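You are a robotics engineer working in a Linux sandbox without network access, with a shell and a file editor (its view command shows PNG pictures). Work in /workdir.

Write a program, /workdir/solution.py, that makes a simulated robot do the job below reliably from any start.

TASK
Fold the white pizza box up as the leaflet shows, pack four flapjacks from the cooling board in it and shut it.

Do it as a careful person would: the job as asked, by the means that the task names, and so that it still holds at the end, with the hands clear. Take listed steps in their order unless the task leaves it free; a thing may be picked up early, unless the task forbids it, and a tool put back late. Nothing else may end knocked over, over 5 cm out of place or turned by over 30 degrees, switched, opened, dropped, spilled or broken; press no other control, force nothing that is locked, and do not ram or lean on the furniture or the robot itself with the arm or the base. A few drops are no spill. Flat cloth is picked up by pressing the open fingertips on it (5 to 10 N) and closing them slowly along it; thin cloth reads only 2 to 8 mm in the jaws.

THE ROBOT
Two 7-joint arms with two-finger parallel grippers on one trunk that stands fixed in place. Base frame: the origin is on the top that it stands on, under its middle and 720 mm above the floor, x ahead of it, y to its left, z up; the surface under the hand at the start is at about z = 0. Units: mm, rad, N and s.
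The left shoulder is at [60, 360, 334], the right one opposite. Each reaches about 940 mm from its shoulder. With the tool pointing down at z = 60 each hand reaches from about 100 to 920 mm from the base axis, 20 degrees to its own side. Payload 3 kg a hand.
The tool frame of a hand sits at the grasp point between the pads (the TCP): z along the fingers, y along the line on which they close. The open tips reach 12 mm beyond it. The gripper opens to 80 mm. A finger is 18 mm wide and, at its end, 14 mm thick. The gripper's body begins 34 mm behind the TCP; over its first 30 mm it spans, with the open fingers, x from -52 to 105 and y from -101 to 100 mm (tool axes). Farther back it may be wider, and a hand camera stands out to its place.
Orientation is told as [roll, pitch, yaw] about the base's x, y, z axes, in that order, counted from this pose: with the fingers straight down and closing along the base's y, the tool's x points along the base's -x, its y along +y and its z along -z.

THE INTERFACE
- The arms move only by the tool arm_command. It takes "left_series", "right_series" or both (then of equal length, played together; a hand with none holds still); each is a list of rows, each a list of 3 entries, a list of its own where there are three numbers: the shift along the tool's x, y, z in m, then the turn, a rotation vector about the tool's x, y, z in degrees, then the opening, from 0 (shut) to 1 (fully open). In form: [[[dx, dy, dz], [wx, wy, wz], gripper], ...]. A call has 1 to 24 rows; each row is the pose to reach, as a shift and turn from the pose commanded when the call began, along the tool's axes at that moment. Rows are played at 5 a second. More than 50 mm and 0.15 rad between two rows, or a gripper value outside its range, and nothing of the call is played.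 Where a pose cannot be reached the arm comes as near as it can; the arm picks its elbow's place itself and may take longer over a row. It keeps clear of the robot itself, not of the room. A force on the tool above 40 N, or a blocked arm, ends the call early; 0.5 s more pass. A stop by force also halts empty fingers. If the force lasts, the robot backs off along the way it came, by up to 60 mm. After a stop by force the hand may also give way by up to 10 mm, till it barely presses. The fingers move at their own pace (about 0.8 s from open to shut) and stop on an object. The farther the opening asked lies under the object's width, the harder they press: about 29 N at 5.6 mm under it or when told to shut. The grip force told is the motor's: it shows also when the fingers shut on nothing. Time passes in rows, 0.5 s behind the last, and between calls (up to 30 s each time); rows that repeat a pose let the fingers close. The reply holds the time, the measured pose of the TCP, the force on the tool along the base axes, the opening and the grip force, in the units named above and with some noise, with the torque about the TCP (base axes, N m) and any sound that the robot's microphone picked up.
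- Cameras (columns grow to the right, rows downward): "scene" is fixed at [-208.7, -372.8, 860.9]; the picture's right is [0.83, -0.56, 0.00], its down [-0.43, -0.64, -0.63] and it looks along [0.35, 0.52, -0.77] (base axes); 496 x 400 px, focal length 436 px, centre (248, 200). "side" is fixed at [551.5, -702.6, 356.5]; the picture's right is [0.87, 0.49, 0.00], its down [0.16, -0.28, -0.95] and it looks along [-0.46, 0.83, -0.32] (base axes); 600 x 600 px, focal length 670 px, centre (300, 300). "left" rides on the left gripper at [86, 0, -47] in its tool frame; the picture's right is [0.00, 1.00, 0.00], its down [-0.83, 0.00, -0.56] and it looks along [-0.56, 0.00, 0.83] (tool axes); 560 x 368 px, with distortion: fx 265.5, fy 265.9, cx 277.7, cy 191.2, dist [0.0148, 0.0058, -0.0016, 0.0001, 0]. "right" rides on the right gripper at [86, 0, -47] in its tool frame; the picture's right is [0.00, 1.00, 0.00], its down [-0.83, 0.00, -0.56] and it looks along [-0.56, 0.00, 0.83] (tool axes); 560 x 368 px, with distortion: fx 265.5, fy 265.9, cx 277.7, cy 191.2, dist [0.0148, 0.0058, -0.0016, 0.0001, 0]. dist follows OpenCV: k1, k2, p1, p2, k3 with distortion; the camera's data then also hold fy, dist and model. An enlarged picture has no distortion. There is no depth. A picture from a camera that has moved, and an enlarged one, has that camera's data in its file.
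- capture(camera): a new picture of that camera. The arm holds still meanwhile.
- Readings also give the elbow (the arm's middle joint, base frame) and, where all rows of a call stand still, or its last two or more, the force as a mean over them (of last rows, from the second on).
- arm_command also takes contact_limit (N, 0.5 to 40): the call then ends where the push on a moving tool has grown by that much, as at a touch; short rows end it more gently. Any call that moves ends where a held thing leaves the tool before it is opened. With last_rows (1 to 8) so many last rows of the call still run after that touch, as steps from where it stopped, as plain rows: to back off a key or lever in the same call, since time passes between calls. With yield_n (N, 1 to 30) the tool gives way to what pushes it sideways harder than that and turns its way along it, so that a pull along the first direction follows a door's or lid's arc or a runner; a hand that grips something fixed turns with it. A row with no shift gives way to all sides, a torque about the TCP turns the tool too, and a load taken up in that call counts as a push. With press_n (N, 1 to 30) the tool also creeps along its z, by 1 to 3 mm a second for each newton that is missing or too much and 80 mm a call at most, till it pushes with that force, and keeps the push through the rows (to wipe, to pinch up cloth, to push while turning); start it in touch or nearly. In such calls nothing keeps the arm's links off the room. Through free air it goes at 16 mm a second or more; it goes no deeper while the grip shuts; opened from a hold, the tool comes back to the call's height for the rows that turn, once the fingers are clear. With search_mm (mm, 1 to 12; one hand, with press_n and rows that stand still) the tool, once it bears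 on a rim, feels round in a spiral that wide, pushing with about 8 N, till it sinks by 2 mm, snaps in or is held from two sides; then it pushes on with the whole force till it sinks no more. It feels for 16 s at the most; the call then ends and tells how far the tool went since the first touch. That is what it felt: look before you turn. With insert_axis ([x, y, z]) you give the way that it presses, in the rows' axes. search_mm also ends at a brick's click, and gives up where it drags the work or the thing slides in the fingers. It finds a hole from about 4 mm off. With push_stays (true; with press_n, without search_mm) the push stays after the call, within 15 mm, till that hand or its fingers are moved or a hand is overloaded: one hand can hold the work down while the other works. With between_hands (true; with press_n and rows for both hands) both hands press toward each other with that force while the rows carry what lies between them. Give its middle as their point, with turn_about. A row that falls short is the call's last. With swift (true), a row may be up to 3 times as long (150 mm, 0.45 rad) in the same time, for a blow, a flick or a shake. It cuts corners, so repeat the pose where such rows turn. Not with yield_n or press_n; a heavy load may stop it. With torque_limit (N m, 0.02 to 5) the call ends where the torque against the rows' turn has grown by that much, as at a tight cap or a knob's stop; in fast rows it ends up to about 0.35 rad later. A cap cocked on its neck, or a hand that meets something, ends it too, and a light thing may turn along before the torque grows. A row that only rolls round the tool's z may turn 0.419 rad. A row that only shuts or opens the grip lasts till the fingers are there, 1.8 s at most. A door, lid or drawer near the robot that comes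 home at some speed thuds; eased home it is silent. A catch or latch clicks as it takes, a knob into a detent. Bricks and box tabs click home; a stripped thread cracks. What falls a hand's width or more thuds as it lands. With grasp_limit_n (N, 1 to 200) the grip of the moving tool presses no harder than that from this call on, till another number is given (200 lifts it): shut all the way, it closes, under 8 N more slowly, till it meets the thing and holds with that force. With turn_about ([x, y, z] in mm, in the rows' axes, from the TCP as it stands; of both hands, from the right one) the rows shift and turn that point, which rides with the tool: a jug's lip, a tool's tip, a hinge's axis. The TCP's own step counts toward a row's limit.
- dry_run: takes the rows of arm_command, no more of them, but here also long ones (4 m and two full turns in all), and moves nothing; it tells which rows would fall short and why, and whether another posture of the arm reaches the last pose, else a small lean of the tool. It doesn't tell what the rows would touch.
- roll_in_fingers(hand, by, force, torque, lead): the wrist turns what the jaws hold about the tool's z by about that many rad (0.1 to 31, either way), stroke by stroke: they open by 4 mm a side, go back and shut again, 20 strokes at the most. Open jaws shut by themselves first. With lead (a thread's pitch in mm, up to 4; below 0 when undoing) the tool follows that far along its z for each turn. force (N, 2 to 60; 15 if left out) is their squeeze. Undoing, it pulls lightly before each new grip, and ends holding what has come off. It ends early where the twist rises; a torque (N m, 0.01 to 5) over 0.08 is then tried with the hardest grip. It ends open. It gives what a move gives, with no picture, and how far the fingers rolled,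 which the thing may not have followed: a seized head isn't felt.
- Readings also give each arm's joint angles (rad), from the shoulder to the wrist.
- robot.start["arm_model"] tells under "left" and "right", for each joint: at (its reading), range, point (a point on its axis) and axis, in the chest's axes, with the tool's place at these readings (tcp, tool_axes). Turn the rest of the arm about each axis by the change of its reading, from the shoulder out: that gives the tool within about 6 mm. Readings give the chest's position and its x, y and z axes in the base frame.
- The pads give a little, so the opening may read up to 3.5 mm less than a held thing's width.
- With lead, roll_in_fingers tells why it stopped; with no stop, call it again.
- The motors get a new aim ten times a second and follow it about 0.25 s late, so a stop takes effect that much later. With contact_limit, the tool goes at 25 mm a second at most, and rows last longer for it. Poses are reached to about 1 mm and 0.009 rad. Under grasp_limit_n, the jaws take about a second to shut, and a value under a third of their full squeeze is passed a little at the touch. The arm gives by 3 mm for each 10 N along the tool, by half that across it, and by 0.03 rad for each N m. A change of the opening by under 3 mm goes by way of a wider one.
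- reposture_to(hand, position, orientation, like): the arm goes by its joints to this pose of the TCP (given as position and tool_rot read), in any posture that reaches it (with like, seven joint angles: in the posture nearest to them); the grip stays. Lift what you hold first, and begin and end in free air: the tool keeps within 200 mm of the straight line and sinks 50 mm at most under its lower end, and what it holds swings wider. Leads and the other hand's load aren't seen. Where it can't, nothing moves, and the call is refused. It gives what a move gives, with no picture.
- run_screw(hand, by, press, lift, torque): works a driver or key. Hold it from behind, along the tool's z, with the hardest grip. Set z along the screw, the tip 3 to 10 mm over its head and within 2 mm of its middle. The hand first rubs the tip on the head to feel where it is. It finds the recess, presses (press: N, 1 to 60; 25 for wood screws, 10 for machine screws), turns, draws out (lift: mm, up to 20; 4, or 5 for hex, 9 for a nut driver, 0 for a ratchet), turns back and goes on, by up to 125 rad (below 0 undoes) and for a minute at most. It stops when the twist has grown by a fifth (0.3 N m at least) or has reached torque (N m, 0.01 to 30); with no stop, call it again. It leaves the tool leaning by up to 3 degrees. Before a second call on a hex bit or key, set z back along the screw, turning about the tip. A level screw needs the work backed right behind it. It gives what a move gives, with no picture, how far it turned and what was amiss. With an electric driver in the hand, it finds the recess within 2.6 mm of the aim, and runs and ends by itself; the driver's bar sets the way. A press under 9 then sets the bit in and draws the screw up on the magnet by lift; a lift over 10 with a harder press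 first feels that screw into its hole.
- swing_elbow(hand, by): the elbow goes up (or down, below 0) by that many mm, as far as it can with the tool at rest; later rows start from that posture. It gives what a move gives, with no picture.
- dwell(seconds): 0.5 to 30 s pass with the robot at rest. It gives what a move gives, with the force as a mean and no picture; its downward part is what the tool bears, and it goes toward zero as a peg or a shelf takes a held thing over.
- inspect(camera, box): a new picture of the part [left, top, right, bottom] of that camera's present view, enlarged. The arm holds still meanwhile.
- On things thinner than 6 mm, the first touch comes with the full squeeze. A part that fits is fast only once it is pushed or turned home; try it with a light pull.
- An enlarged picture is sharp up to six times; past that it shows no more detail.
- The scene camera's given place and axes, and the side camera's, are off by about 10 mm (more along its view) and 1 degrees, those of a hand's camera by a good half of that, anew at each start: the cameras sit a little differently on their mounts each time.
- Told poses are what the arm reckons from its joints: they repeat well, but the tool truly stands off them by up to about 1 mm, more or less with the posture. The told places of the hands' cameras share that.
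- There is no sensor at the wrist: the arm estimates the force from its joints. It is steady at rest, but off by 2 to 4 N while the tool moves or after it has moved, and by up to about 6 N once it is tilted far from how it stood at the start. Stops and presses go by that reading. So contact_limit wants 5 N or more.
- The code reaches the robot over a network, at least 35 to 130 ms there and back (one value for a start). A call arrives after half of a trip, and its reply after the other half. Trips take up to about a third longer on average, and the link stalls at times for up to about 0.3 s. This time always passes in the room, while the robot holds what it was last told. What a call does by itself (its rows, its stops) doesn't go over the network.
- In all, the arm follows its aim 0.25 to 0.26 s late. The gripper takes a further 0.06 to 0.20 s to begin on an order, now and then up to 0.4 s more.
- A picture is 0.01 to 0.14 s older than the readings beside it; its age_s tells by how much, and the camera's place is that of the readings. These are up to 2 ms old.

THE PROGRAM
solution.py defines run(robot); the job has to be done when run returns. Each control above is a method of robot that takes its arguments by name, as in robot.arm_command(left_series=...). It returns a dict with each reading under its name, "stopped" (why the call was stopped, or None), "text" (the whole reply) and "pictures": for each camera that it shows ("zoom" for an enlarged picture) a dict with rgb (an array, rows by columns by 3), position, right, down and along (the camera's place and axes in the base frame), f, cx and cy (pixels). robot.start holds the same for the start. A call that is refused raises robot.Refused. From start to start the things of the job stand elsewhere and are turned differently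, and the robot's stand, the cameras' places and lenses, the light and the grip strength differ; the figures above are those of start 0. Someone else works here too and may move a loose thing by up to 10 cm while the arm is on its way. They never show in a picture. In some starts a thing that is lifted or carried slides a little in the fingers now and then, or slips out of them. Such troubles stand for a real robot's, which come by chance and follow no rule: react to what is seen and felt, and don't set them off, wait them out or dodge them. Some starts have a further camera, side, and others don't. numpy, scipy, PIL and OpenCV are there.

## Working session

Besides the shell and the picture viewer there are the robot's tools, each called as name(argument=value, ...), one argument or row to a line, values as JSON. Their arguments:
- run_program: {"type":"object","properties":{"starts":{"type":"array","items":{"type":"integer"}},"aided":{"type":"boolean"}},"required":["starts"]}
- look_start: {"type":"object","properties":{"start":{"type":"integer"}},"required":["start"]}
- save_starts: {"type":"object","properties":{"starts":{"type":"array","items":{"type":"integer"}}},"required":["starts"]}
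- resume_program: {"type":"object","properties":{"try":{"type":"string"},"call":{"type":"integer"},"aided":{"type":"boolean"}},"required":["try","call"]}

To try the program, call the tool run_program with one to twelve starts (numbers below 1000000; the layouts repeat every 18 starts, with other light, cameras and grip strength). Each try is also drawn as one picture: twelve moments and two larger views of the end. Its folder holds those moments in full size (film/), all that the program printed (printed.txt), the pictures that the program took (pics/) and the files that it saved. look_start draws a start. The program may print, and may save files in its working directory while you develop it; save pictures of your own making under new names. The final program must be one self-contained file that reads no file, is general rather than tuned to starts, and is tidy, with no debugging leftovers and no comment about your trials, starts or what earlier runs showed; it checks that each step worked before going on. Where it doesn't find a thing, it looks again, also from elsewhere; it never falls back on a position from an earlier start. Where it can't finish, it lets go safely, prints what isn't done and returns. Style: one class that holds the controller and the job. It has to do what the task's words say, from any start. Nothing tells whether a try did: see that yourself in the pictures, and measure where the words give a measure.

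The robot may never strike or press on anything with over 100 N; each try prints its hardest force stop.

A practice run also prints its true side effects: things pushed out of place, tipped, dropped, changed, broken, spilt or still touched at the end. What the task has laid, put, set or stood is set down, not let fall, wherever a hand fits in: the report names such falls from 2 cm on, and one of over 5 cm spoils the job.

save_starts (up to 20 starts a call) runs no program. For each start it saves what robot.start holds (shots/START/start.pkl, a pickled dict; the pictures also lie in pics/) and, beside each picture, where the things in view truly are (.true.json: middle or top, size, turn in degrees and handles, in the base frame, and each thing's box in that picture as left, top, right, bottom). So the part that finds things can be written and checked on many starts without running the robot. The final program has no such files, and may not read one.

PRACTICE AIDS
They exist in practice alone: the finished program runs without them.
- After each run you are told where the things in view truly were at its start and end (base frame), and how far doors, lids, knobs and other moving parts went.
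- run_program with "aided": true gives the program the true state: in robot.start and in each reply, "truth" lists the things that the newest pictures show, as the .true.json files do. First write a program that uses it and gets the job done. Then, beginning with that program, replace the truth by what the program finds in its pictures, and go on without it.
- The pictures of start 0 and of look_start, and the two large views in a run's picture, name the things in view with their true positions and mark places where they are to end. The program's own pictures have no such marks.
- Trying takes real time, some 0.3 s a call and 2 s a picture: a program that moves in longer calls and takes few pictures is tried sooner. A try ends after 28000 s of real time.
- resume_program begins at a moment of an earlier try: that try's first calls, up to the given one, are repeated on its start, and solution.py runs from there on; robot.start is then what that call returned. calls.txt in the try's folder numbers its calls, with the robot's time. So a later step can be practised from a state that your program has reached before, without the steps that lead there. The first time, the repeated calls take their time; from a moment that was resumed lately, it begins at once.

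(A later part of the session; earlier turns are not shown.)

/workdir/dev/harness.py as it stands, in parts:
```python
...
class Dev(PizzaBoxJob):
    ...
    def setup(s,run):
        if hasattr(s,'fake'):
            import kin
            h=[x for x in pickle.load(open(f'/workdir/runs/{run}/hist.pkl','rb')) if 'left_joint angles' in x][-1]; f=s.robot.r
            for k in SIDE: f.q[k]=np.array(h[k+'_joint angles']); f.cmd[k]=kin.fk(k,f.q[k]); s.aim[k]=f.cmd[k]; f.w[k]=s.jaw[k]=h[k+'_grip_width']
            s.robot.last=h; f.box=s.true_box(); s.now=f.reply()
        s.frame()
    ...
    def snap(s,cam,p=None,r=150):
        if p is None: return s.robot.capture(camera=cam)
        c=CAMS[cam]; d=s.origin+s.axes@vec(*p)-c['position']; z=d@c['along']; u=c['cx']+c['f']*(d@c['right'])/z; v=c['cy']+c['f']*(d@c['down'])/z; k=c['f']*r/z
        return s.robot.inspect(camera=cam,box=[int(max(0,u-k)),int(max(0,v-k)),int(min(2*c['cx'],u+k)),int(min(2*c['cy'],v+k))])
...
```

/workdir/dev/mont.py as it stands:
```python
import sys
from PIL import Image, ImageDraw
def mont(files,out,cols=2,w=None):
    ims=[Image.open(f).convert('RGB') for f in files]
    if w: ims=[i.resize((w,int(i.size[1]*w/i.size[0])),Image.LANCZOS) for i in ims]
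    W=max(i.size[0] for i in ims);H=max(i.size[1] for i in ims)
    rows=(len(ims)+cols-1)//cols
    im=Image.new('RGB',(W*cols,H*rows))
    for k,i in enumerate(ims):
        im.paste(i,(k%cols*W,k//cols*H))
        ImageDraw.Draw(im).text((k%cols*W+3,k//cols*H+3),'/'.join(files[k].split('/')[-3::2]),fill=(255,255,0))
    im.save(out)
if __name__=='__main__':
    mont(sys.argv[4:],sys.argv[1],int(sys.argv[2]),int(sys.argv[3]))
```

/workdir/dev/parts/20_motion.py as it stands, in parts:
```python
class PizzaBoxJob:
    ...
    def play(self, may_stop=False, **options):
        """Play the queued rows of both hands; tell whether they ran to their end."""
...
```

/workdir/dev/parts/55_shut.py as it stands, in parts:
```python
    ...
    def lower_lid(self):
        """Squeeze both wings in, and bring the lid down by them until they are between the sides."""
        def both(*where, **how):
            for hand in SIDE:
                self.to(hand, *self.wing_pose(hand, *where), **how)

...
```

```bash
cd /workdir/dev; cat parts/40_fold.py parts/45_lid.py parts/50_pack.py parts/55_shut.py
```

```text
    # ---- folding ----

    def felt(self, hand, way, least, free):
        """Whether the tool, pushing along `way`, meets at least that much more force than `free`."""
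        return (free - self.force(hand)) @ vec(*way) >= least

    def clear_hands(self):
        self.to_base("right", (400, -125, 250), DOWN)
        self.play()
        at = self.pose("left")[0]
        self.to_base("left", (at[0] - 20, at[1], max(at[2], 350)), DOWN)
        self.to_base("left", (330, 200, 350))
        self.to_base("left", (250, 130, 260), tool(-45))
        self.play()

    def draw_blank(self):
        """Hook two fingertips into the floor's slots and draw the blank to the work place."""
        axes = tool(0, -35)
        edge = axes @ vec(-TIP_X, 0, TIP_Z)
        self.to("right", vec(-60, 0, 60) - edge, axes, jaw=70)
        self.to("right", vec(-80, 0, CARD + 3) - edge, speed=100)
        self.settle("right", 1)
        top = self.touch("right", (0, 0, -8))
        self.by("right", (8, 0, -2.2), speed=8)
        self.play()
        hook = vec(-73, 0, 0) - edge
        hook[2] = top[2] - 2
        self.set_box(*WORK_PLACE, 0.0)
        self.to("right", hook, axes, speed=40)
        self.play()
        self.by("right", (-3, 0, 10), speed=50)
        self.to("right", (30, 0, 120))
        self.play()

    def hold(self, hand, u, v, axes, like, push=28.0):
        """Press the card to the table with two open fingertips, and keep pressing."""
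        low = TIP_Z * -axes[2, 2] + TIP_X * abs(axes[2, 0]) + CARD
        self.to(hand, (u, v, 90), axes, jaw=64)
        self.play()
        self.posture(hand, (u, v, 80), axes, like)
        self.to(hand, (u, v, low + 3), speed=120, rest=1)
        self.to(hand, (u, v, low - 1), speed=5)
        self.play(may_stop=True)
        self.to(hand, rest=4)
        self.play(press_n=push, push_stays=True)

    def let_go(self, hand, height=70.0):
        """End a press and lift the hand."""
        self.by(hand, (0, 0, height), rest=1)
        self.play()
        self.aim[hand] = self.pose(hand)

    def fold_over(self, hand, hinge, yaw, width, most, like):
        """Lift a flat panel by its edge and bend it over by `most`, so that it springs back to upright."""
        out = rot("z", yaw) @ vec(-1, 0, 0)

        def corner(reach, z, lean=0.0, **how):
            axes = tool(yaw, lean)
            self.to(hand, vec(*hinge, z + table) + reach * out - axes @ vec(-TIP_X, 0, TIP_Z), axes, **how)

        table = 0.0
        corner(width + 6, 60, jaw=0)
        self.play()
        self.posture(hand, vec(*hinge, 50) + (width + 6 + TIP_X) * out, tool(yaw), like)
        corner(width + 5, 3, speed=100)
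        self.settle(hand, 1)
        table = self.touch(hand, (0, 0, -7), speed=3.5)[2] - TIP_Z
        corner(width + 4, 0.6)
        self.settle(hand, 1)
        corner(width - 6, 0.6, speed=12)
        self.play()
        for angle in range(8, 57, 8):
            corner((width - 6) * cos(angle), 0.6 + (width - 5) * sin(angle))
        self.to(hand, rest=3)
        self.play()
        corner(width - 4, 0.8 * width, speed=60)
        corner(width + 4, 0.5 * width)
        corner(width + 4, 3, rest=1)
        corner(width - 4, 3, speed=15)
        self.play()
        for angle in range(20, 60, 10):
            corner(width * cos(angle) - 2, max(3, width * sin(angle) - 8.5))
        for angle in range(54, most + 1, 3):
            lean, arm = np.clip(angle - 60, 0, 10), width - 9
            if angle + lean < 90:
                corner(width * cos(angle) + 1.5 * sin(angle) - 10 * sin(lean), width * sin(angle) - 8.5, lean)
            else:
                corner(arm * cos(angle) + 1.5 * sin(angle), 1.5 + arm * sin(angle) - 1.5 * cos(angle), lean)
        self.play()
        self.now = self.robot.dwell(seconds=12)
        corner(-0.3 * width, width - 6, 10, speed=40)
        corner(4, width - 2, 10, speed=40)
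        corner(20, 50)
        self.play()

    def fold_ears(self, hand, end, most=150):
        """Sweep the two ears at one end (+1 back, -1 front) inward, well past square."""
        axes, side = tool(90 + 90 * end), 87.0
        for sign in (1, -1):
            def finger(angle, z, gap=0.0, **how):
                along = vec(end * cos(angle), -sign * sin(angle), 0)
                normal = vec(end * sin(angle), sign * cos(angle), 0)
                jaw = np.interp(angle, (0, 60), (80, 50))
                height = np.interp(angle, (70, 110), (35, 19))
                hinge = vec(end * EAR_U, sign * (SIDE_V + height * cos(side)), z + TIP_Z)
                off = CARD / 2 + gap + TIP_X * abs(normal[0]) + TIP_Y / 2 * abs(normal[1])
                self.to(hand, hinge + 30 * along + off * normal - vec(0, sign * (jaw + TIP_Y) / 2, 0), axes,
                        jaw=jaw, **how)

            finger(-25, 50, gap=4, rest=1)
            finger(-25, 20, gap=4, speed=100, rest=1)
            for angle in np.linspace(-25, most, 20):
                finger(angle, 20)
            self.to(hand, rest=5)
            self.play()
            finger(most - 25, 24)
            finger(most - 50, 34)
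            finger(most - 70, 55, speed=60)
            self.play()

    def roll_front(self):
        hand = "left"

        def back(u, z, v, jaw=0.0, **how):
            axes = tool(-90)
            self.to(hand, vec(u, v, z + table) - axes @ vec(0, jaw / 2 + TIP_Y, TIP_Z), axes, jaw=jaw, **how)

        table = 0.0
        back(-END_U - 86, 60, 0)
        self.play()
        self.posture(hand, (-END_U - 86 - TIP_Y, 0, 50), tool(-90), POSTURE["left rolls"])
        back(-END_U - 85, 3, 0, speed=100)
        self.settle(hand, 1)
        table = self.touch(hand, (0, 0, -7), speed=3.5)[2] - TIP_Z
        back(-END_U - 84, 0.5, 0)
        self.settle(hand, 1)
        back(-END_U - 74, 0.5, 0, speed=12)
        self.play()
        for angle in range(6, 66, 6):
            back(-END_U - WALL - 35 * cos(angle), 0.5 + 36 * sin(angle), 0)
        self.to(hand, rest=3)
        self.play()
        back(-END_U - 66, 42, 0, speed=40)
        back(-END_U - 86, 34, 0, speed=60)
        back(-END_U - 86, 6, 0, rest=1)
        back(-END_U - 72, 6, 0, speed=25)
        self.play()
        for angle in range(15, 91, 5):
            back(-END_U - 73 * cos(angle), 75 * sin(angle) - 9, np.clip((angle - 60) * 1.5, 0, 44), np.clip((angle - 60) * 1.2, 0, 34))
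        self.play()
        for angle in range(10, 91, 10):
            reach = np.interp(angle, (60, 90), (36, 44))
            back(-END_U + reach * sin(angle) - 1.5 * cos(angle), 39.5 + reach * cos(angle) + 1.5 * sin(angle), 44,
                 np.interp(angle, (30, 90), (34, 46)), speed=25)
        self.play()
        for part in ((10, 20), (30, 40), (50, 60)):
            for angle in part:
                reach = np.interp(angle, (0, 60), (25, 33))
                pad = -75.5 + reach * cos(angle) + 1.5 * sin(angle)
                back(pad + TIP_Y, 39.3 - reach * sin(angle) + 1.5 * cos(angle), 44,
                     pad - np.interp(angle, (0, 25, 55), (-97, -90, -83.5)), speed=15)
            self.play()
        back(-62 + TIP_Y, 9, 44, 21, speed=10)
        self.play()
        back(-72 + TIP_Y, 9, 44, 10, speed=8)
        self.play()
        self.to(hand, jaw=0, rest=3)
        self.play()
    def slide_box(self, x, y, yaw=0.0):
        """Slide the box over the table by the left hand's grip on its front wall."""
        point, axes = self.aim["left"]
        point, axes = self.axes.T @ (point - self.origin), self.axes.T @ axes
        self.set_box(x, y, yaw)
        self.to("left", point, axes, speed=50, rest=1)
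        self.play()

    def raise_lid(self):
        """Lift the far end of the blank, stand the lid up, and push the back wall up under it."""
        hand, hinge, length = "right", END_U + BACK, LID + TUCK

        def corner(u, z, lean=0.0, **how):
            axes = tool(180, lean)
            self.to(hand, vec(u, 0, z + table) - axes @ vec(-TIP_X, 0, TIP_Z), axes, **how)

        table = 0.0
        corner(hinge + length + 6, 70, jaw=0)
        corner(hinge + length + 6, 3, speed=100)
        self.settle(hand, 1)
        table = self.touch(hand, (0, 0, -7), speed=3.5)[2] - TIP_Z
        corner(hinge + length + 5, 0.6)
        self.settle(hand, 1)
        edge = self.touch(hand, (-14, 0, 0), speed=5, limit=6)
        reach = edge[0] - TIP_X - hinge - 2
        for angle in (0, 1, 2, *range(4, 31, 2)):
            corner(hinge + reach * cos(angle), 0.6 + (reach + 2) * sin(angle), speed=40)
        self.to(hand, rest=6)
        self.play()
        for angle in range(28, 17, -2):
            corner(hinge + (reach + 1) * cos(angle), 0.6 + (reach + 3) * sin(angle))
        corner(hinge + length + 6, 50, speed=40)
        corner(hinge + length + 6, 3, rest=1)
        corner(hinge + reach, 3, speed=20)
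        self.play()
        for angle in range(3, 97, 3):
            arm = length - 3 - 16 * sin(angle) ** 2
            corner(hinge + arm * cos(angle) + 1.5 * sin(angle), max(3, arm * sin(angle)),
                   np.interp(angle, (50, 90), (0, 32)), speed=60)
        self.play()
        corner(hinge - 1, 128, 30, speed=100)
        corner(hinge + 6, 10.2, 30, speed=100, rest=1)
        corner(hinge - 3, 10.2, 30, speed=15)
        self.play()
        for angle in range(16, 101, 4):
            corner(END_U + (BACK - 2) * cos(angle), CARD / 2 + (BACK - 1) * sin(angle), 32, speed=25)
        self.play()
        self.now = self.robot.dwell(seconds=12)
        for angle in range(96, 50, -6):
            corner(END_U + (BACK + 3) * cos(angle), CARD / 2 + (BACK + 3) * sin(angle), 32)
        corner(hinge + 45, 60, 32, speed=60)
        self.play()

    def fold_wing(self, sign, standing):
        """Pinch a wing of the standing lid from above and turn it in, while the lid leans back."""
        hand = "right"

        def pinch(angle, lid=LID_BACK, height=134.0, **how):
            turn = rot("y", 90 - sum(lid)) @ rot("z", sign * angle)
            self.to(hand, lid_point(*lid, height) + vec(0, sign * WING_V, 0) + turn @ vec(0, sign * 23, 0),
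                    turn @ tool(90, -sign * 14), **how)

        pinch(0, standing, 215, jaw=80)
        pinch(0, standing, speed=120)
        pinch(0, jaw=20, speed=100, rest=1)
        self.play()
        self.to(hand, jaw=0, rest=2)
        self.play()
        for angle in range(5, 101, 5):
            pinch(angle)
        self.play()
        self.now = self.robot.dwell(seconds=10)
        for angle in range(95, 54, -5):
            pinch(angle)
        self.to(hand, jaw=10, rest=3)
        pinch(55, height=215, speed=100)
        self.play()

    def fold_flap(self):
        """Pinch the flap from above and bend it in, while the lid leans back."""
        hand = "right"

        def pinch(angle, back, height=26.0, **how):
            lid = vec(*LID_BACK) + back * (vec(*LID_OPEN) - LID_BACK)
            turn = rot("y", 90 - sum(lid) - angle)
            self.to(hand, lid_point(*lid, LID) + turn @ vec(0, -20, height), turn @ tool(90), **how)

        pinch(0, -0.1, 75, jaw=80)
        pinch(0, -0.1, speed=120)
        pinch(0, 0, jaw=20, rest=2)
        self.play()
        self.to(hand, jaw=0, rest=2)
        self.play()
        for angle in range(5, 106, 5):
            pinch(angle, min(1, angle / 80))
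        self.play()
        self.now = self.robot.dwell(seconds=10)
        for angle in range(100, 59, -5):
            pinch(angle, 1)
        self.to(hand, jaw=30, rest=3)
        self.by(hand, (0, 0, 80), speed=80)
        self.play()

    # ---- packing ----

    def park_left(self):
        """Let go of the front wall, and turn the left shoulder away from the cooling board."""
        self.to("left", jaw=20, rest=3)
        self.by("left", (0, 0, 60), speed=100)
        self.to_base("left", (280, 0, 250))
        self.to_base("left", (400, 0, 380), tool(-45))
        self.to_base("left", (520, 300, 400))
        self.to_base("left", (500, 620, 400), DOWN)
        self.play()
        self.posture_base("left", vec(500, 620, 400), DOWN, POSTURE["left parks"])

    def pack(self, cake, u, v, yaw=90, lean=0):
        """Carry one flapjack, given as (x, y, foot, turn), to its place in the box."""
        hand, aside = "right", vec(0, -11 * np.sign(v) * (u > 0), 0)
        grip = vec(*cake[:2], cake[2] + GRIP_Z) + rot("z", cake[3]) @ aside
        self.posture_base(hand, vec(225, 70, 120), tool(yaw, lean), POSTURE["right packs"])
        self.to(hand, jaw=78)
        self.to_base(hand, (max(grip[0], 190), grip[1], 100), tool(yaw + cake[3], lean))
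        self.to_base(hand, grip + vec(0, 0, 45))
        self.to_base(hand, grip, speed=80, rest=1)
        self.play()
        self.to(hand, jaw=0)
        self.play(grasp_limit_n=4.5)
        low, high = GRIP_Z + 38, GRIP_Z + 48
        self.to_base(hand, (*grip[:2], low), speed=60, rest=1)
        self.play()
        self.to_base(hand, (max(grip[0], 190), grip[1], low), speed=120)
        self.to_base(hand, (215, 40, low), speed=120)
        self.play()
        self.to(hand, (0, 125, high), tool(yaw, lean), speed=120)
        self.play()
        self.to(hand, vec(u, v, high) + aside, speed=80)
        self.play()
        self.to(hand, vec(u, v, CARD + GRIP_Z + 12) + aside, speed=60)
        self.to(hand, vec(u, v, CARD + GRIP_Z + 0.8) + aside, speed=12, rest=1)
        self.play()
        self.to(hand, jaw=58)
        self.play()
        self.by(hand, (0, 0, 45), speed=80)
        if u < 0:
            self.to(hand, (u + 48, v, 60))
            self.play()
            self.to(hand, jaw=0)
            self.play(grasp_limit_n=200)
            self.to(hand, (u + 48, v, 20), speed=80)
            self.to(hand, (-34.5 + 26 + TIP_Y, v, 20), speed=20, rest=1)
            self.by(hand, (5, 0, 0))
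        self.by(hand, (0, 0, 60))
        self.to_base(hand, (300, -30, 110))
        self.play()

    # ---- shutting ----

    def pinch_front(self):
        """Take hold of the top of the front wall again."""
        self.posture_base("left", vec(500, 620, 400), DOWN, POSTURE["left returns"])
        self.to_base("left", (520, 300, 400))
        self.to_base("left", (400, 0, 380), tool(-60), jaw=36)
        self.to("left", (-78, 43, 150), tool(-90))
        self.play()
        self.posture("left", (-78, 43, 110), tool(-90), POSTURE["left rolls"])
        self.to("left", (-78, 43, 40), speed=80, rest=1)
        self.play()
        self.to("left", jaw=0)
        self.play()

    def raise_wall(self):
        """Push the back wall upright once more, so that it leads when the lid comes down."""
        hand, axes = "right", tool(180, 32)

        def corner(u, z, **how):
            self.to(hand, vec(u, 0, z) - axes @ vec(-TIP_X, 0, TIP_Z), axes, **how)

        corner(245, 200, jaw=0)
        corner(245, 70)
        corner(200, 26)
        corner(118, 26, speed=60)
        self.play()
        for angle in range(42, 95, 4):
            corner(END_U + (BACK - 2) * cos(angle) + 1.5, CARD / 2 + (BACK - 2) * sin(angle), speed=25)
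        self.play()
        self.now = self.robot.dwell(seconds=12)
        corner(170, 45, speed=50)
        self.play()

    def wing_pose(self, hand, wall, lid, v, rise=0.0):
        """The pose that puts one corner of the shut fingers on the far end of a wing."""
        sign = SIDE[hand]
        yaw, rolls = {"left": (-60, (0, 0)), "right": (80, (0, 14))}[hand]
        axes = rot("y", np.interp(wall + lid, (80, 140), rolls)) @ tool(yaw, 6)
        return lid_point(wall, lid, 125, 20) + vec(0, sign * v, rise) - axes @ vec(-TIP_X, -sign * TIP_Y, TIP_Z), axes

    def lower_lid(self):
        """Squeeze both wings in, and bring the lid down by them until they are between the sides."""
        def both(*where, **how):
            for hand in SIDE:
                self.to(hand, *self.wing_pose(hand, *where), **how)

        both(20, 32, 98, speed=100, rest=1)
        both(20, 32, 72.5, speed=25, rest=1)
        self.play()
        path = np.array([(20, 32), (33, 45), (45, 55), (60, 62), (75, 67), (88, 69), (93, 72)])
        for step in np.linspace(0, 6, 37)[1:]:
            both(*(np.interp(step, range(7), part) for part in path.T), 72.5)
            if step % 1 == 0:
                self.play()
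```

```bash
cd /workdir/dev; cat harness.py mk.sh last.sh; cat fake.py; sed -n '/^def test/,$p' ../solution.py
```

```text
# ================= dev harness =================
import pickle, re, sys, traceback
np.set_printoptions(precision=1,suppress=True,linewidth=200)
STD=re.compile(r'^(clock|(left|right)_(position|tool_rot|ft_force|torque|grip_width|grip_force|joint angles|elbow):|chest|(left|right) joints allow)')
class Spy:
    def __init__(s,robot): s.r=robot; s.start=robot.start; s.Refused=robot.Refused; s.n=0; s.hist=[]; s.seen={}; s.cakes=[]; s.job=None; s.last=robot.start; s.quiet=False
    def tr(s,r):
        o=[]
        for t in r.get('truth') or []:
            if t['name']=='white pizza box':
                x=np.array([*t['centre'],t['yaw']+90,t['tilt']])
                if np.abs(s.seen.get('box',x+9)-x).max()>1.1: o.append('BOX(%d,%d,%d y%d t%d)'%tuple(x)); s.seen['box']=x
            elif 'now' in t and 'pizza' in t['name']:
                k=''.join(w[0] for w in t['name'][16:].split())
                if abs(s.seen.get(k,0)-t['now'])>0.9: o.append('%s=%.0f'%(k,t['now'])); s.seen[k]=t['now']
        for t in r.get('truth') or []:
            if t['name']=='flapjack':
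                k=(*t['centre'],t['yaw'],t['tilt'])
                if not any(np.abs(np.subtract(k,q)).max()<1.1 for q in s.cakes):
                    s.cakes.append(k); j=s.job; o.append('cake(%d,%d,%d y%d t%d)'%(*(j.axes.T@(vec(*t['centre'])-j.origin)).round(),t['yaw']+90-j.yaw,t['tilt']))
        T={t['name'][16:]:t for t in r.get('truth') or [] if 'pizza' in t['name']}
        if 'lid' in T and 'back wall' not in T and '' in T:
            d=np.array(T['lid']['centre'])-T['lid']['pivot']; b=np.degrees(np.arctan2(d[2],d[0]))%360; b=(b if b<270 else b-360)-T['lid']['now']
            if abs(s.seen.get('bw',0)-b)>1.5: o.append('bw~%.0f'%b); s.seen['bw']=b
        return ' '.join(sorted(o))
    def __getattr__(s,name):
        def call(**kw):
            r=getattr(s.r,name)(**kw); s.n+=1; j=s.job
            if 'truth' in r: s.last=r
            f=sys._getframe(1)
            while f.f_code.co_name in('play','settle','touch','posture','posture_base','wait','look'): f=f.f_back
            s.hist.append({k:v for k,v in r.items() if k!='pictures'})
            if s.quiet: return r
            hs=[h for h in SIDE if h+'_series' in kw or kw.get('hand')==h or name=='dwell']
            x=' / '.join(l for l in r['text'].split('\n') if not STD.match(l) and 'stops so far' not in l and 'mean force' not in l and 'still pressing' not in l) if hs else ''
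            x=re.sub(r'stopped in row (\d+) .*as much as was asked.*?tool got',r'TOUCH\1',x).replace('out of reach, approached as far as the arm can','OOR')
            print(s.n,f.f_code.co_name[:11],'' if name=='arm_command' else name[:4],'t%.0f'%r.get('clock',0),*['%s%s F%s w%.1f'%(h[0].upper(),j.axes.T@(vec(*r[h+'_position'])-j.origin),(j.axes.T@vec(*r.get(h+'_mean force',r[h+'_ft_force']))).round().astype(int),r[h+'_grip_width']) for h in hs],s.tr(r),x)
            return r
        return call
class Dev(PizzaBoxJob):
    def __init__(s,robot):
        spy=Spy(robot); spy.job=s; super().__init__(spy)
    def true_box(s):
        T={t['name']:t for t in s.robot.last['truth']}; t=T['white pizza box']; yaw=t['yaw']+90
        ys=[np.degrees(np.arctan2(u['axis'][1],u['axis'][0])) for n,u in T.items() if n[16:] in('back wall','lid','lid flap','left side','right side','front wall')]
        if ys: yaw+=np.mean([(y-yaw+45)%90-45 for y in ys])
        return t['centre'][0],t['centre'][1],yaw
    def setup(s,run):
        if hasattr(s,'fake'):
            import kin
            h=[x for x in pickle.load(open(f'/workdir/runs/{run}/hist.pkl','rb')) if 'left_joint angles' in x][-1]; f=s.robot.r
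            for k in SIDE: f.q[k]=np.array(h[k+'_joint angles']); f.cmd[k]=kin.fk(k,f.q[k]); s.aim[k]=f.cmd[k]; f.w[k]=s.jaw[k]=h[k+'_grip_width']
            s.robot.last=h; f.box=s.true_box(); s.now=f.reply()
        s.frame()
    def frame(s): s.set_box(*s.true_box())
    def snap(s,cam,p=None,r=150):
        if p is None: return s.robot.capture(camera=cam)
        c=CAMS[cam]; d=s.origin+s.axes@vec(*p)-c['position']; z=d@c['along']; u=c['cx']+c['f']*(d@c['right'])/z; v=c['cy']+c['f']*(d@c['down'])/z; k=c['f']*r/z
        return s.robot.inspect(camera=cam,box=[int(max(0,u-k)),int(max(0,v-k)),int(min(2*c['cx'],u+k)),int(min(2*c['cy'],v+k))])
CAMS={'scene':dict(position=vec(-208.7,-372.8,860.9),right=vec(.83,-.56,0),down=vec(-.43,-.64,-.63),along=vec(.35,.52,-.77),f=436,cx=248,cy=200),
      'side':dict(position=vec(551.5,-702.6,356.5),right=vec(.87,.49,0),down=vec(.16,-.28,-.95),along=vec(-.46,.83,-.32),f=670,cx=300,cy=300)}
def run(robot):
    j=Dev(robot)
    try: test(j)
    except Exception: traceback.print_exc(limit=-2,file=sys.stdout)
    pickle.dump(j.robot.hist,open('hist.pkl','wb'))
    print(' '*3000)
#!/bin/bash
# build a dev solution: parts + harness + test from stdin
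cd /workdir; cat dev/parts/*.py dev/harness.py - > solution.py; python3 -m py_compile solution.py
#!/bin/bash
# show last run: log + montage
d=$(ls -d runs/* | tail -1); echo $d; sed 's/ *$//' $d/printed.txt | cut -c1-${3:-330}
f=$(ls $d/pics/*.png 2>/dev/null | grep -v /000_); [ -n "$f" ] && python3 dev/mont.py /tmp/a.png ${1:-3} ${2:-0} $f
tail -n1 $d/calls.txt
"""kinematic dry run of solution.py: clearances and joint margins per call"""
import sys; sys.path.insert(0,'/workdir/dev'); sys.path.insert(0,'/workdir')
from kin import *
import kin
def nm(i): return M.geom(i).name
def skipw(a,b): return (b=='w_table' and a[-2:] in('l0','t1','t2','f1','f2','l1')) or a[-2:] in ('l0','l1','l2') or (b in('w_cakes','w_board') and a[-2:] in('t1','t2','f1','f2'))
def md(A,Bq,skip=None):
    best=(99,'','')
    for i in A:
        for j in Bq:
            if np.linalg.norm(D.geom_xpos[i]-D.geom_xpos[j])-M.geom_rbound[i]-M.geom_rbound[j]>best[0]/1000: continue
            if skip and skip(NM[i],NM[j]): continue
            d=mujoco.mj_geomDistance(M,D,i,j,0.1,None)*1000
            if d<best[0] and d!=0: best=(round(d),NM[i],NM[j])
    return best
NM=[nm(i) for i in range(M.ngeom)]
def clear(h):
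    return md(G['left'],G['right']),md(G[h],G['w'],skipw)
class Fake:
    Refused=ValueError
    def __init__(s,start=0,box=None,verbose=True):
        d=pickle.load(open(f'/workdir/shots/{start}/start.pkl','rb'))
        s.q={h:np.array(d[h+'_joint angles']) for h in OFF}; s.w={h:80 for h in OFF}; s.cmd={h:fk(h,s.q[h]) for h in OFF}; s.t=0; s.box=box; s.verbose=verbose; s.log=[]
        s.start=s.reply()
    def reply(s,stopped=None):
        r={'stopped':stopped,'text':'','clock':s.t,'truth':[{'name':'white pizza box','centre':[*s.box[:2],2],'yaw':s.box[2]-90,'tilt':0}]}
        for h in OFF:
            p,R=s.cmd[h]; r[h+'_position']=p; r[h+'_tool_rot']=R2rpy(R); r[h+'_grip_width']=s.w[h]; r[h+'_ft_force']=[0,0,0]; r[h+'_joint angles']=s.q[h]
        return r
    def begin(s): s.a=(99,'',''); s.b=(99,'',''); s.m=(9,0); s.e=0
    def check(s,h):
        for k in OFF: setq(k,s.q[k],s.w[k])
        a,b=clear(h); s.a=min(s.a,a); s.b=min(s.b,b)
        m=np.minimum(s.q[h]-LIM[:,0],LIM[:,1]-s.q[h]); s.m=min(s.m,(round(m.min(),2),m.argmin()+1))
    def end(s,h,kind):
        f=sys._getframe(3)
        while f.f_code.co_name in('play','settle','touch','posture','posture_base','wait','look'): f=f.f_back
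        s.log.append((f.f_code.co_name,h,s.a,s.b,s.m,s.e))
        bad=s.a[0]<15 or s.b[0]<10 or s.m[0]<.1 or s.e>.5
        if s.verbose and (bad or s.verbose>1): print('%4.0f'%s.t,f.f_code.co_name[:12],f.f_lineno,h[0],kind,'arms',*s.a,'| world',*s.b,'| j%d %.2f'%s.m[::-1],'ERR %.0f'%s.e if s.e>.5 else '',np.array2string(s.q[h],precision=2))
    def arm_command(s,left_series=None,right_series=None,**kw):
        S={h:r for h,r in(('left',left_series),('right',right_series)) if r}; C=dict(s.cmd); s.begin()
        n=len(left_series or right_series)
        if 'contact_limit' in kw: n=max(1,n//2)
        for i in range(n):
            for h in S:
                d,w,g=S[h][i]; p0,Ra=C[h]
                p,R=p0+Ra@V(*d)*1000,Ra@Rot.from_rotvec(w,degrees=True).as_matrix()
                for P in B.seg(None,s.cmd[h],(p,R),15,.05): s.q[h],e=ik(h,s.q[h],*P)
                s.cmd[h]=(p,R); s.w[h]=g*80; s.e=max(s.e,e)
            for h in S: s.check(h)
            s.t+=.2
        s.t+=.6
        for h in S: s.end(h,'')
        return s.reply('touch' if 'contact_limit' in kw else None)
    def reposture_to(s,hand,position,orientation,like):
        s.begin(); s.cmd[hand]=(V(*position),rpy2R(orientation)); q0=s.q[hand]; q,s.e=ik(hand,like,*s.cmd[hand],it=100)
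        for k in np.linspace(0,1,15): s.q[hand]=q0+(q-q0)*k; s.check(hand)
        s.t+=3; s.end(hand,'POST'); return s.reply()
    def dwell(s,seconds): s.t+=seconds; return s.reply()
    def capture(s,**k): return s.reply()
    inspect=capture
if __name__=='__main__':
    import solution as S
    a=[float(x) for x in sys.argv[1:]]+[1,0,0,0,0][len(sys.argv)-1:]
    f=Fake(int(a[1]),(S.WORK_PLACE[0]+a[2],S.WORK_PLACE[1]+a[3],a[4]),int(a[0])); j=S.Dev(f); j.robot.quiet=True; j.fake=True; j.felt=lambda *a,**k:True
    S.test(j); print('time',round(f.t))
def test(j):
    j.setup('049_start14'); j.jaw['left']=0
    j.by('right',(-60,0,70)); j.play()
    j.slide_box(330,-110,0)
    j.park_left()
    j.to_base('right',(350,-50,260)); j.play()
    j.posture_base('right',vec(260,30,200),tool(90,10),POSTURE['right packs'])
    if not hasattr(j,'fake'): j.frame()
    j.pack((202,134,8,7),-19,-26)
    j.pack((202,226,8,-1),-19,26)
    j.pack((98,134,8,3),37,-26)
    j.pack((98,226,8,6),37,26,90,10)
    j.to('right',(0,40,170),tool(90,-20),jaw=80); j.play(grasp_limit_n=200); j.snap('right')
    j.to('right',(100,-40,250),tool(120),jaw=0); j.play()
    j.posture('right',(180,-40,250),tool(170,10),POSTURE['right holds back'])
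    j.pinch_front()
    j.slide_box(255,-130)
    j.raise_wall()
    j.snap('side',(50,0,70),150)
    j.to('right',(200,-20,260),tool(150,10)); j.to('right',(220,-130,270),tool(90)); j.play()
    j.slide_box(392,-170)
    j.to('left',jaw=30,rest=3); j.by('left',(0,0,60)); j.to('left',(-20,110,260),tool(-60,6),jaw=0); j.play()
    j.posture('right',*j.wing_pose('right',50,36,98,70),(-1.2,0.5,1.4,2.4,-0.6,0.6,-0.8))
    j.posture('left',*j.wing_pose('left',50,36,98,70),(.6,0.4,0.1,2.0,-0.2,0.6,-0.2))
```

```bash
cd /workdir/dev; sed -i 's/corner(245, 200, jaw=0)/corner(230, 200, jaw=0)/; s/corner(245, 70)/corner(230, 70)/' parts/55_shut.py; sed -n '/^def test/,$p' ../solution.py > /tmp/t.py; ./mk.sh < /tmp/t.py; python3 fake.py 1 14
```

```text
time 166
```

resume_program(
  try="049_start14",
  call=165,
  aided=true,
)

```text
start 14: the program ran to its end; ended at 574 s after 72 calls; force stops 0; side effects: none; picture: runs/055_start14/film.png
truly, at the start (base frame, mm): white pizza box middle [148.0, -130.0, 2.0], turned -84.0 degrees; flapjack middle [98.0, 226.0, 19.0], turned -84.0 degrees; white pizza box inside top [150.0, -129.0, 3.0], turned -84.0 degrees; flapjack middle [202.0, 134.0, 19.0], turned -83.0 degrees; flapjack middle [98.0, 134.0, 19.0], turned -87.0 degrees; flapjack middle [202.0, 226.0, 19.0], turned -91.0 degrees; leaflet middle [466.0, 284.0, 133.0], turned -88.0 degrees; white pizza box lid flap middle [434.0, -99.0, 2.0], turned to 0.0 degrees (shut 90.0, open 0.0); white pizza box left lid wing middle [337.0, -22.0, 2.0], turned to 0.0 degrees (shut 90.0, open 0.0); white pizza box lid middle [343.0, -108.0, 2.0], turned to 0.0 degrees (shut 90.0, open 0.0)
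truly, at the end (base frame, mm): white pizza box middle [392.0, -171.0, 2.0], turned -90.0 degrees; flapjack middle [357.0, -197.0, 14.0], turned -90.0 degrees; white pizza box inside top [394.0, -171.0, 3.0], turned -90.0 degrees; flapjack middle [357.0, -144.0, 14.0], turned -90.0 degrees; flapjack middle [429.0, -197.0, 14.0], turned -90.0 degrees; flapjack middle [429.0, -144.0, 14.0], turned -91.0 degrees; white pizza box lid flap middle [485.0, -171.0, 193.0], turned to 47.8 degrees (shut 90.0, open 0.0); white pizza box right lid wing middle [485.0, -251.0, 109.0], turned to 55.8 degrees (shut 90.0, open 0.0); white pizza box left lid wing middle [486.0, -91.0, 109.0], turned to 55.1 degrees (shut 90.0, open 0.0); white pizza box lid middle [497.0, -171.0, 107.0], turned to 41.6 degrees (shut 90.0, open 0.0); white pizza box right back ear middle [472.0, -227.0, 21.0], turned to 84.5 degrees (shut 90.0, open 0.0); white pizza box left back ear middle [473.0, -116.0, 21.0], turned to 84.8 degrees (shut 90.0, open 0.0); white pizza box left side middle [393.0, -94.0, 21.0], turned to 88.3 degrees (shut 90.0, open 0.0); white pizza box right side middle [392.0, -248.0, 21.0], turned to 88.0 degrees (shut 90.0, open 0.0); white pizza box back wall middle [486.0, -171.0, 16.0], turned to 49.2 degrees (shut 90.0, open 0.0); white pizza box left front ear middle [314.0, -117.0, 21.0], turned to 89.5 degrees (shut 90.0, open 0.0)
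truly, parts that move: white pizza box lid flap turns from 90 (shut) to 0 (open) degrees: 0 at the start, 0 to 47.8 on the way, 47.8 at the end; white pizza box left lid wing turns from 90 (shut) to 0 (open) degrees: 0 at the start, 0 to 55.2 on the way, 55.1 at the end; white pizza box lid turns from 90 (shut) to 0 (open) degrees: 0 at the start, 0 to 61.9 on the way, 41.6 at the end; white pizza box left front ear turns from 90 (shut) to 0 (open) degrees: 89.5 at the start, 89.5 to 89.5 on the way, 89.5 at the end; white pizza box front wall turns from 90 (shut) to 0 (open) degrees: 89.8 at the start, 89.3 to 89.9 on the way, 89.6 at the end; white pizza box inner wall turns from 90 (shut) to 0 (open) degrees: 100.5 at the start, 100.3 to 102.6 on the way, 102.6 at the end; white pizza box wall top turns from 90 (shut) to 0 (open) degrees: 80.1 at the start, 76.5 to 80.1 on the way, 76.5 at the end; white pizza box left side turns from 90 (shut) to 0 (open) degrees: 88.4 at the start, 88.3 to 88.4 on the way, 88.3 at the end
```

```bash
cd /workdir; dev/last.sh 2 | tail -n 22
```

```text
53 snap capt t0 rfe=90
54 test  t519 R[100.  -40.5 250.2] F[0 0 1] w0.0
55 test repo t521 R[180.1 -40.1 249.9] F[ 1 -1  0] w0.0
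56 pinch_front repo t525 L[162.9 733.  400.3] F[1 0 0] w20.2
57 pinch_front  t531 L[-41.8  59.9 207.2] F[1 0 2] w36.4
58 pinch_front  t532 L[-78.6  42.8 149.4] F[1 1 2] w36.4
59 pinch_front repo t533 L[-78.   43.4 109.5] F[-2  1  2] w36.4
60 pinch_front  t535 L[-78.   43.3  40. ] F[ 1 -1  0] w36.4
61 pinch_front  t536 L[-78.1  43.4  39.9] F[0 0 0] w9.0 iw=102
62 slide_box  t538 L[-78.1  42.8  40. ] F[2 0 2] w9.0 BOX(255,-130,2 y0 t0) cake(-35,-27,14 y0 t0) cake(-35,27,14 y0 t0) cake(37,-26,14 y0 t0) cake(37,26,14 y0 t0)
63 raise_wall  t542 R[131.5  -0.1  31.6] F[ 0  2 -1] w0.0 bw=32 l=62 rbe=80
64 raise_wall  t546 R[95.6  0.3 45.4] F[ 2 -1  5] w0.0 bw=90 l=28 lbe=90 rbe=90
65 raise_wall dwel t558 L[-78.6  43.3  40. ] F[-3  1  2] w9.0 R[95.4  0.2 45.3] F[ 3 -1  5] w0.0
66 raise_wall  t561 R[183.7   0.4  50.1] F[0 0 0] w0.0 bw=50 l=42 lbe=85 rbe=85
67 snap insp t0
68 test  t564 R[ 220.3 -130.1  270.3] F[0 0 2] w0.0
69 slide_box  t568 L[-78.5  43.4  39.6] F[-1  2  2] w9.0 BOX(392,-170,2 y0 t0) cake(-35,27,14 y0 t0) cake(-36,-27,14 y0 t0) cake(37,-26,14 y0 t0) cake(37,26,14 y-1 t0)
70 test  t571 L[-20.4 110.2 260.1] F[ 0 -1  0] w0.0 wt=76
71 test repo t572 R[ 107.2 -110.5  237.9] F[1 0 1] w0.0
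72 test repo t574 L[101.4 113.  238.3] F[ 0 -1  1] w0.0

237 574.1 s reposture_to
```

View /tmp/a.png

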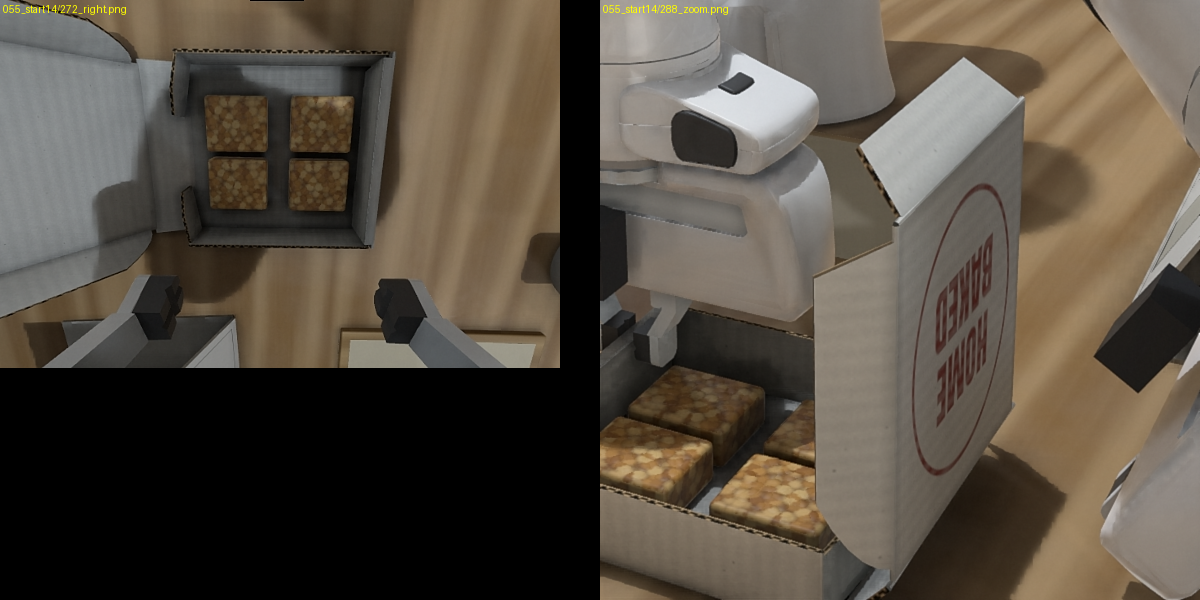

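```bash
cd /workdir/dev; python3 - <<'E'
p='parts/55_shut.py'; s=open(p).read()
a=s.index('        both(20, 32, 98')
s=s[:a]+'''        both(49, 42, 98, speed=100, rest=1)
        both(49, 42, 72.5, speed=25, rest=1)
        self.play()
        path = np.array([(49, 42), (65, 47), (80, 53), (89, 61), (91, 67), (91, 73)])
        for step in np.linspace(0, 5, 31)[1:]:
            both(*(np.interp(step, range(6), part) for part in path.T), 72.5)
            if step % 1 == 0:
                self.play()
'''
open(p,'w').write(s)
E
./mk.sh <<'E'
def test(j):
    j.setup('055_start14'); j.jaw['left']=0; j.jaw['right']=0
    j.lower_lid()
    j.snap('side',(0,0,40),130); j.snap('left'); j.snap('right')
E
python3 fake.py 1 14
```

```text
time 12
```

resume_program(
  try="055_start14",
  call=237,
  aided=true,
)

```text
start 14: the program ran to its end; ended at 586 s after 9 calls; force stops 0; side effects: bake box right dust is still touched; bake box left dust is still touched; bake box lid is still touched; picture: runs/056_start14/film.png
truly, at the start (base frame, mm): white pizza box middle [148.0, -130.0, 2.0], turned -84.0 degrees; flapjack middle [98.0, 226.0, 19.0], turned -84.0 degrees; white pizza box inside top [150.0, -129.0, 3.0], turned -84.0 degrees; flapjack middle [202.0, 134.0, 19.0], turned -83.0 degrees; flapjack middle [98.0, 134.0, 19.0], turned -87.0 degrees; flapjack middle [202.0, 226.0, 19.0], turned -91.0 degrees; leaflet middle [466.0, 284.0, 133.0], turned -88.0 degrees; white pizza box lid flap middle [434.0, -99.0, 2.0], turned to 0.0 degrees (shut 90.0, open 0.0); white pizza box left lid wing middle [337.0, -22.0, 2.0], turned to 0.0 degrees (shut 90.0, open 0.0); white pizza box lid middle [343.0, -108.0, 2.0], turned to 0.0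 degrees (shut 90.0, open 0.0)
truly, at the end (base frame, mm): white pizza box middle [398.0, -172.0, 2.0], turned -91.0 degrees; flapjack middle [362.0, -198.0, 14.0], turned -91.0 degrees; white pizza box inside top [400.0, -172.0, 3.0], turned -91.0 degrees; flapjack middle [363.0, -145.0, 14.0], turned -91.0 degrees; flapjack middle [432.0, -199.0, 14.0], turned -92.0 degrees; flapjack middle [435.0, -146.0, 13.0], turned -91.0 degrees; white pizza box right lid wing middle [404.0, -242.0, 59.0], turned to 97.9 degrees (shut 90.0, open 0.0); white pizza box left lid wing middle [407.0, -100.0, 59.0], turned to 89.9 degrees (shut 90.0, open 0.0); white pizza box right side middle [396.0, -248.0, 21.0], turned to 92.1 degrees (shut 90.0, open 0.0); white pizza box left side middle [400.0, -97.0, 21.0], turned to 92.1 degrees (shut 90.0, open 0.0); white pizza box left front ear middle [321.0, -118.0, 20.0], turned to 89.5 degrees (shut 90.0, open 0.0); white pizza box right front ear middle [319.0, -223.0, 20.0], turned to 89.5 degrees (shut 90.0, open 0.0); white pizza box lid flap middle [330.0, -171.0, 97.0], turned to 47.8 degrees (shut 90.0, open 0.0); white pizza box wall top middle [320.0, -171.0, 40.0], turned to 76.5 degrees (shut 90.0, open 0.0); white pizza box lid middle [413.0, -173.0, 71.0], turned to 71.0 degrees (shut 90.0, open 0.0); white pizza box inner wall middle [323.0, -171.0, 22.0], turned to 102.2 degrees (shut 90.0, open 0.0)
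truly, parts that move: white pizza box lid flap turns from 90 (shut) to 0 (open) degrees: 0 at the start, 0 to 47.8 on the way, 47.8 at the end; white pizza box left lid wing turns from 90 (shut) to 0 (open) degrees: 0 at the start, 0 to 93.2 on the way, 89.9 at the end; white pizza box lid turns from 90 (shut) to 0 (open) degrees: 0 at the start, 0 to 71.1 on the way, 71 at the end; white pizza box left front ear turns from 90 (shut) to 0 (open) degrees: 89.5 at the start, 89.5 to 89.5 on the way, 89.5 at the end; white pizza box front wall turns from 90 (shut) to 0 (open) degrees: 89.8 at the start, 89.3 to 89.9 on the way, 89.5 at the end; white pizza box inner wall turns from 90 (shut) to 0 (open) degrees: 100.5 at the start, 100.3 to 102.6 on the way, 102.2 at the end; white pizza box wall top turns from 90 (shut) to 0 (open) degrees: 80.1 at the start, 76.5 to 80.1 on the way, 76.5 at the end; white pizza box left side turns from 90 (shut) to 0 (open) degrees: 88.4 at the start, 88.3 to 92.1 on the way, 92.1 at the end
```

```bash
cd /workdir; dev/last.sh 3 | tail -n 22
```

```text
runs/056_start14
1 lower_lid  t577 L[ 91.7  88.8 165.7] F[0 4 2] w0.0 R[ 96.4 -85.2 165.4] F[-1 -4 -1] w0.0 BOX(392,-171,2 y0 t0) bw=47 cake(-35,-26,14 y0 t0) cake(-35,27,14 y0 t0) cake(37,-26,14 y0 t0) cake(37,27,14 y0 t0) l=42 lbe=84 lf=48 lfe=90 llw=90 ls=88 rbe=84 rlw=89 rs=88
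2 lower_lid  t579 L[ 40.   87.7 155.2] F[0 2 0] w0.0 R[ 44.4 -85.1 153.6] F[-1 -4  2] w0.0 BOX(389,-171,2 y0 t0) bw=60 cake(-38,-26,14 y-1 t0) cake(-38,27,14 y0 t0) cake(34,-26,14 y0 t0) cake(34,26,14 y-1 t0) l=49 lbe=86 rbe=86 rlw=91
3 lower_lid  t581 L[ -3.9  87.7 127.5] F[2 3 2] w0.0 R[  1.5 -84.8 124.9] F[ 0 -4 -1] w0.0 BOX(387,-171,2 y0 t0) bw~72 cake(-40,-27,14 y0 t0) cake(-40,27,14 y0 t0) cake(32,-27,14 y0 t0) cake(32,26,14 y-1 t0) l=59 lbe=88 rbe=87 rlw=92 wt=76
4 lower_lid  t582 L[-28.7  87.3  96.6] F[0 3 4] w0.0 R[-22.6 -85.2  93.5] F[-2 -7  4] w0.0 bw~77 iw=102 l=67 llw=93 ls=90 rbe=102 rs=90
5 lower_lid  t584 L[-36.5  86.8  82.9] F[-2  5 11] w0.0 R[-29.  -84.2  78.4] F[-4 -4 11] w0.0 BOX(389,-171,1 y-1 t0) bw~80 fw=90 l=69 ls=92 rlw=96 rs=92
6 lower_lid  t586 L[-37.7  86.5  68.2] F[-4  3  9] w0.0 R[-31.2 -84.4  63.5] F[-2 -4  1] w0.0 BOX(398,-172,2 y-1 t0) bw~84 cake(-30,26,14 y-1 t0) cake(-31,-27,14 y-1 t0) cake(40,-28,14 y-2 t0) cake(43,25,13 y-1 t0) l=71 llw=90 rlw=99
7 snap insp t0
8 snap capt t0
9 snap capt t0 rfe=90

246 586.4 s capture
```

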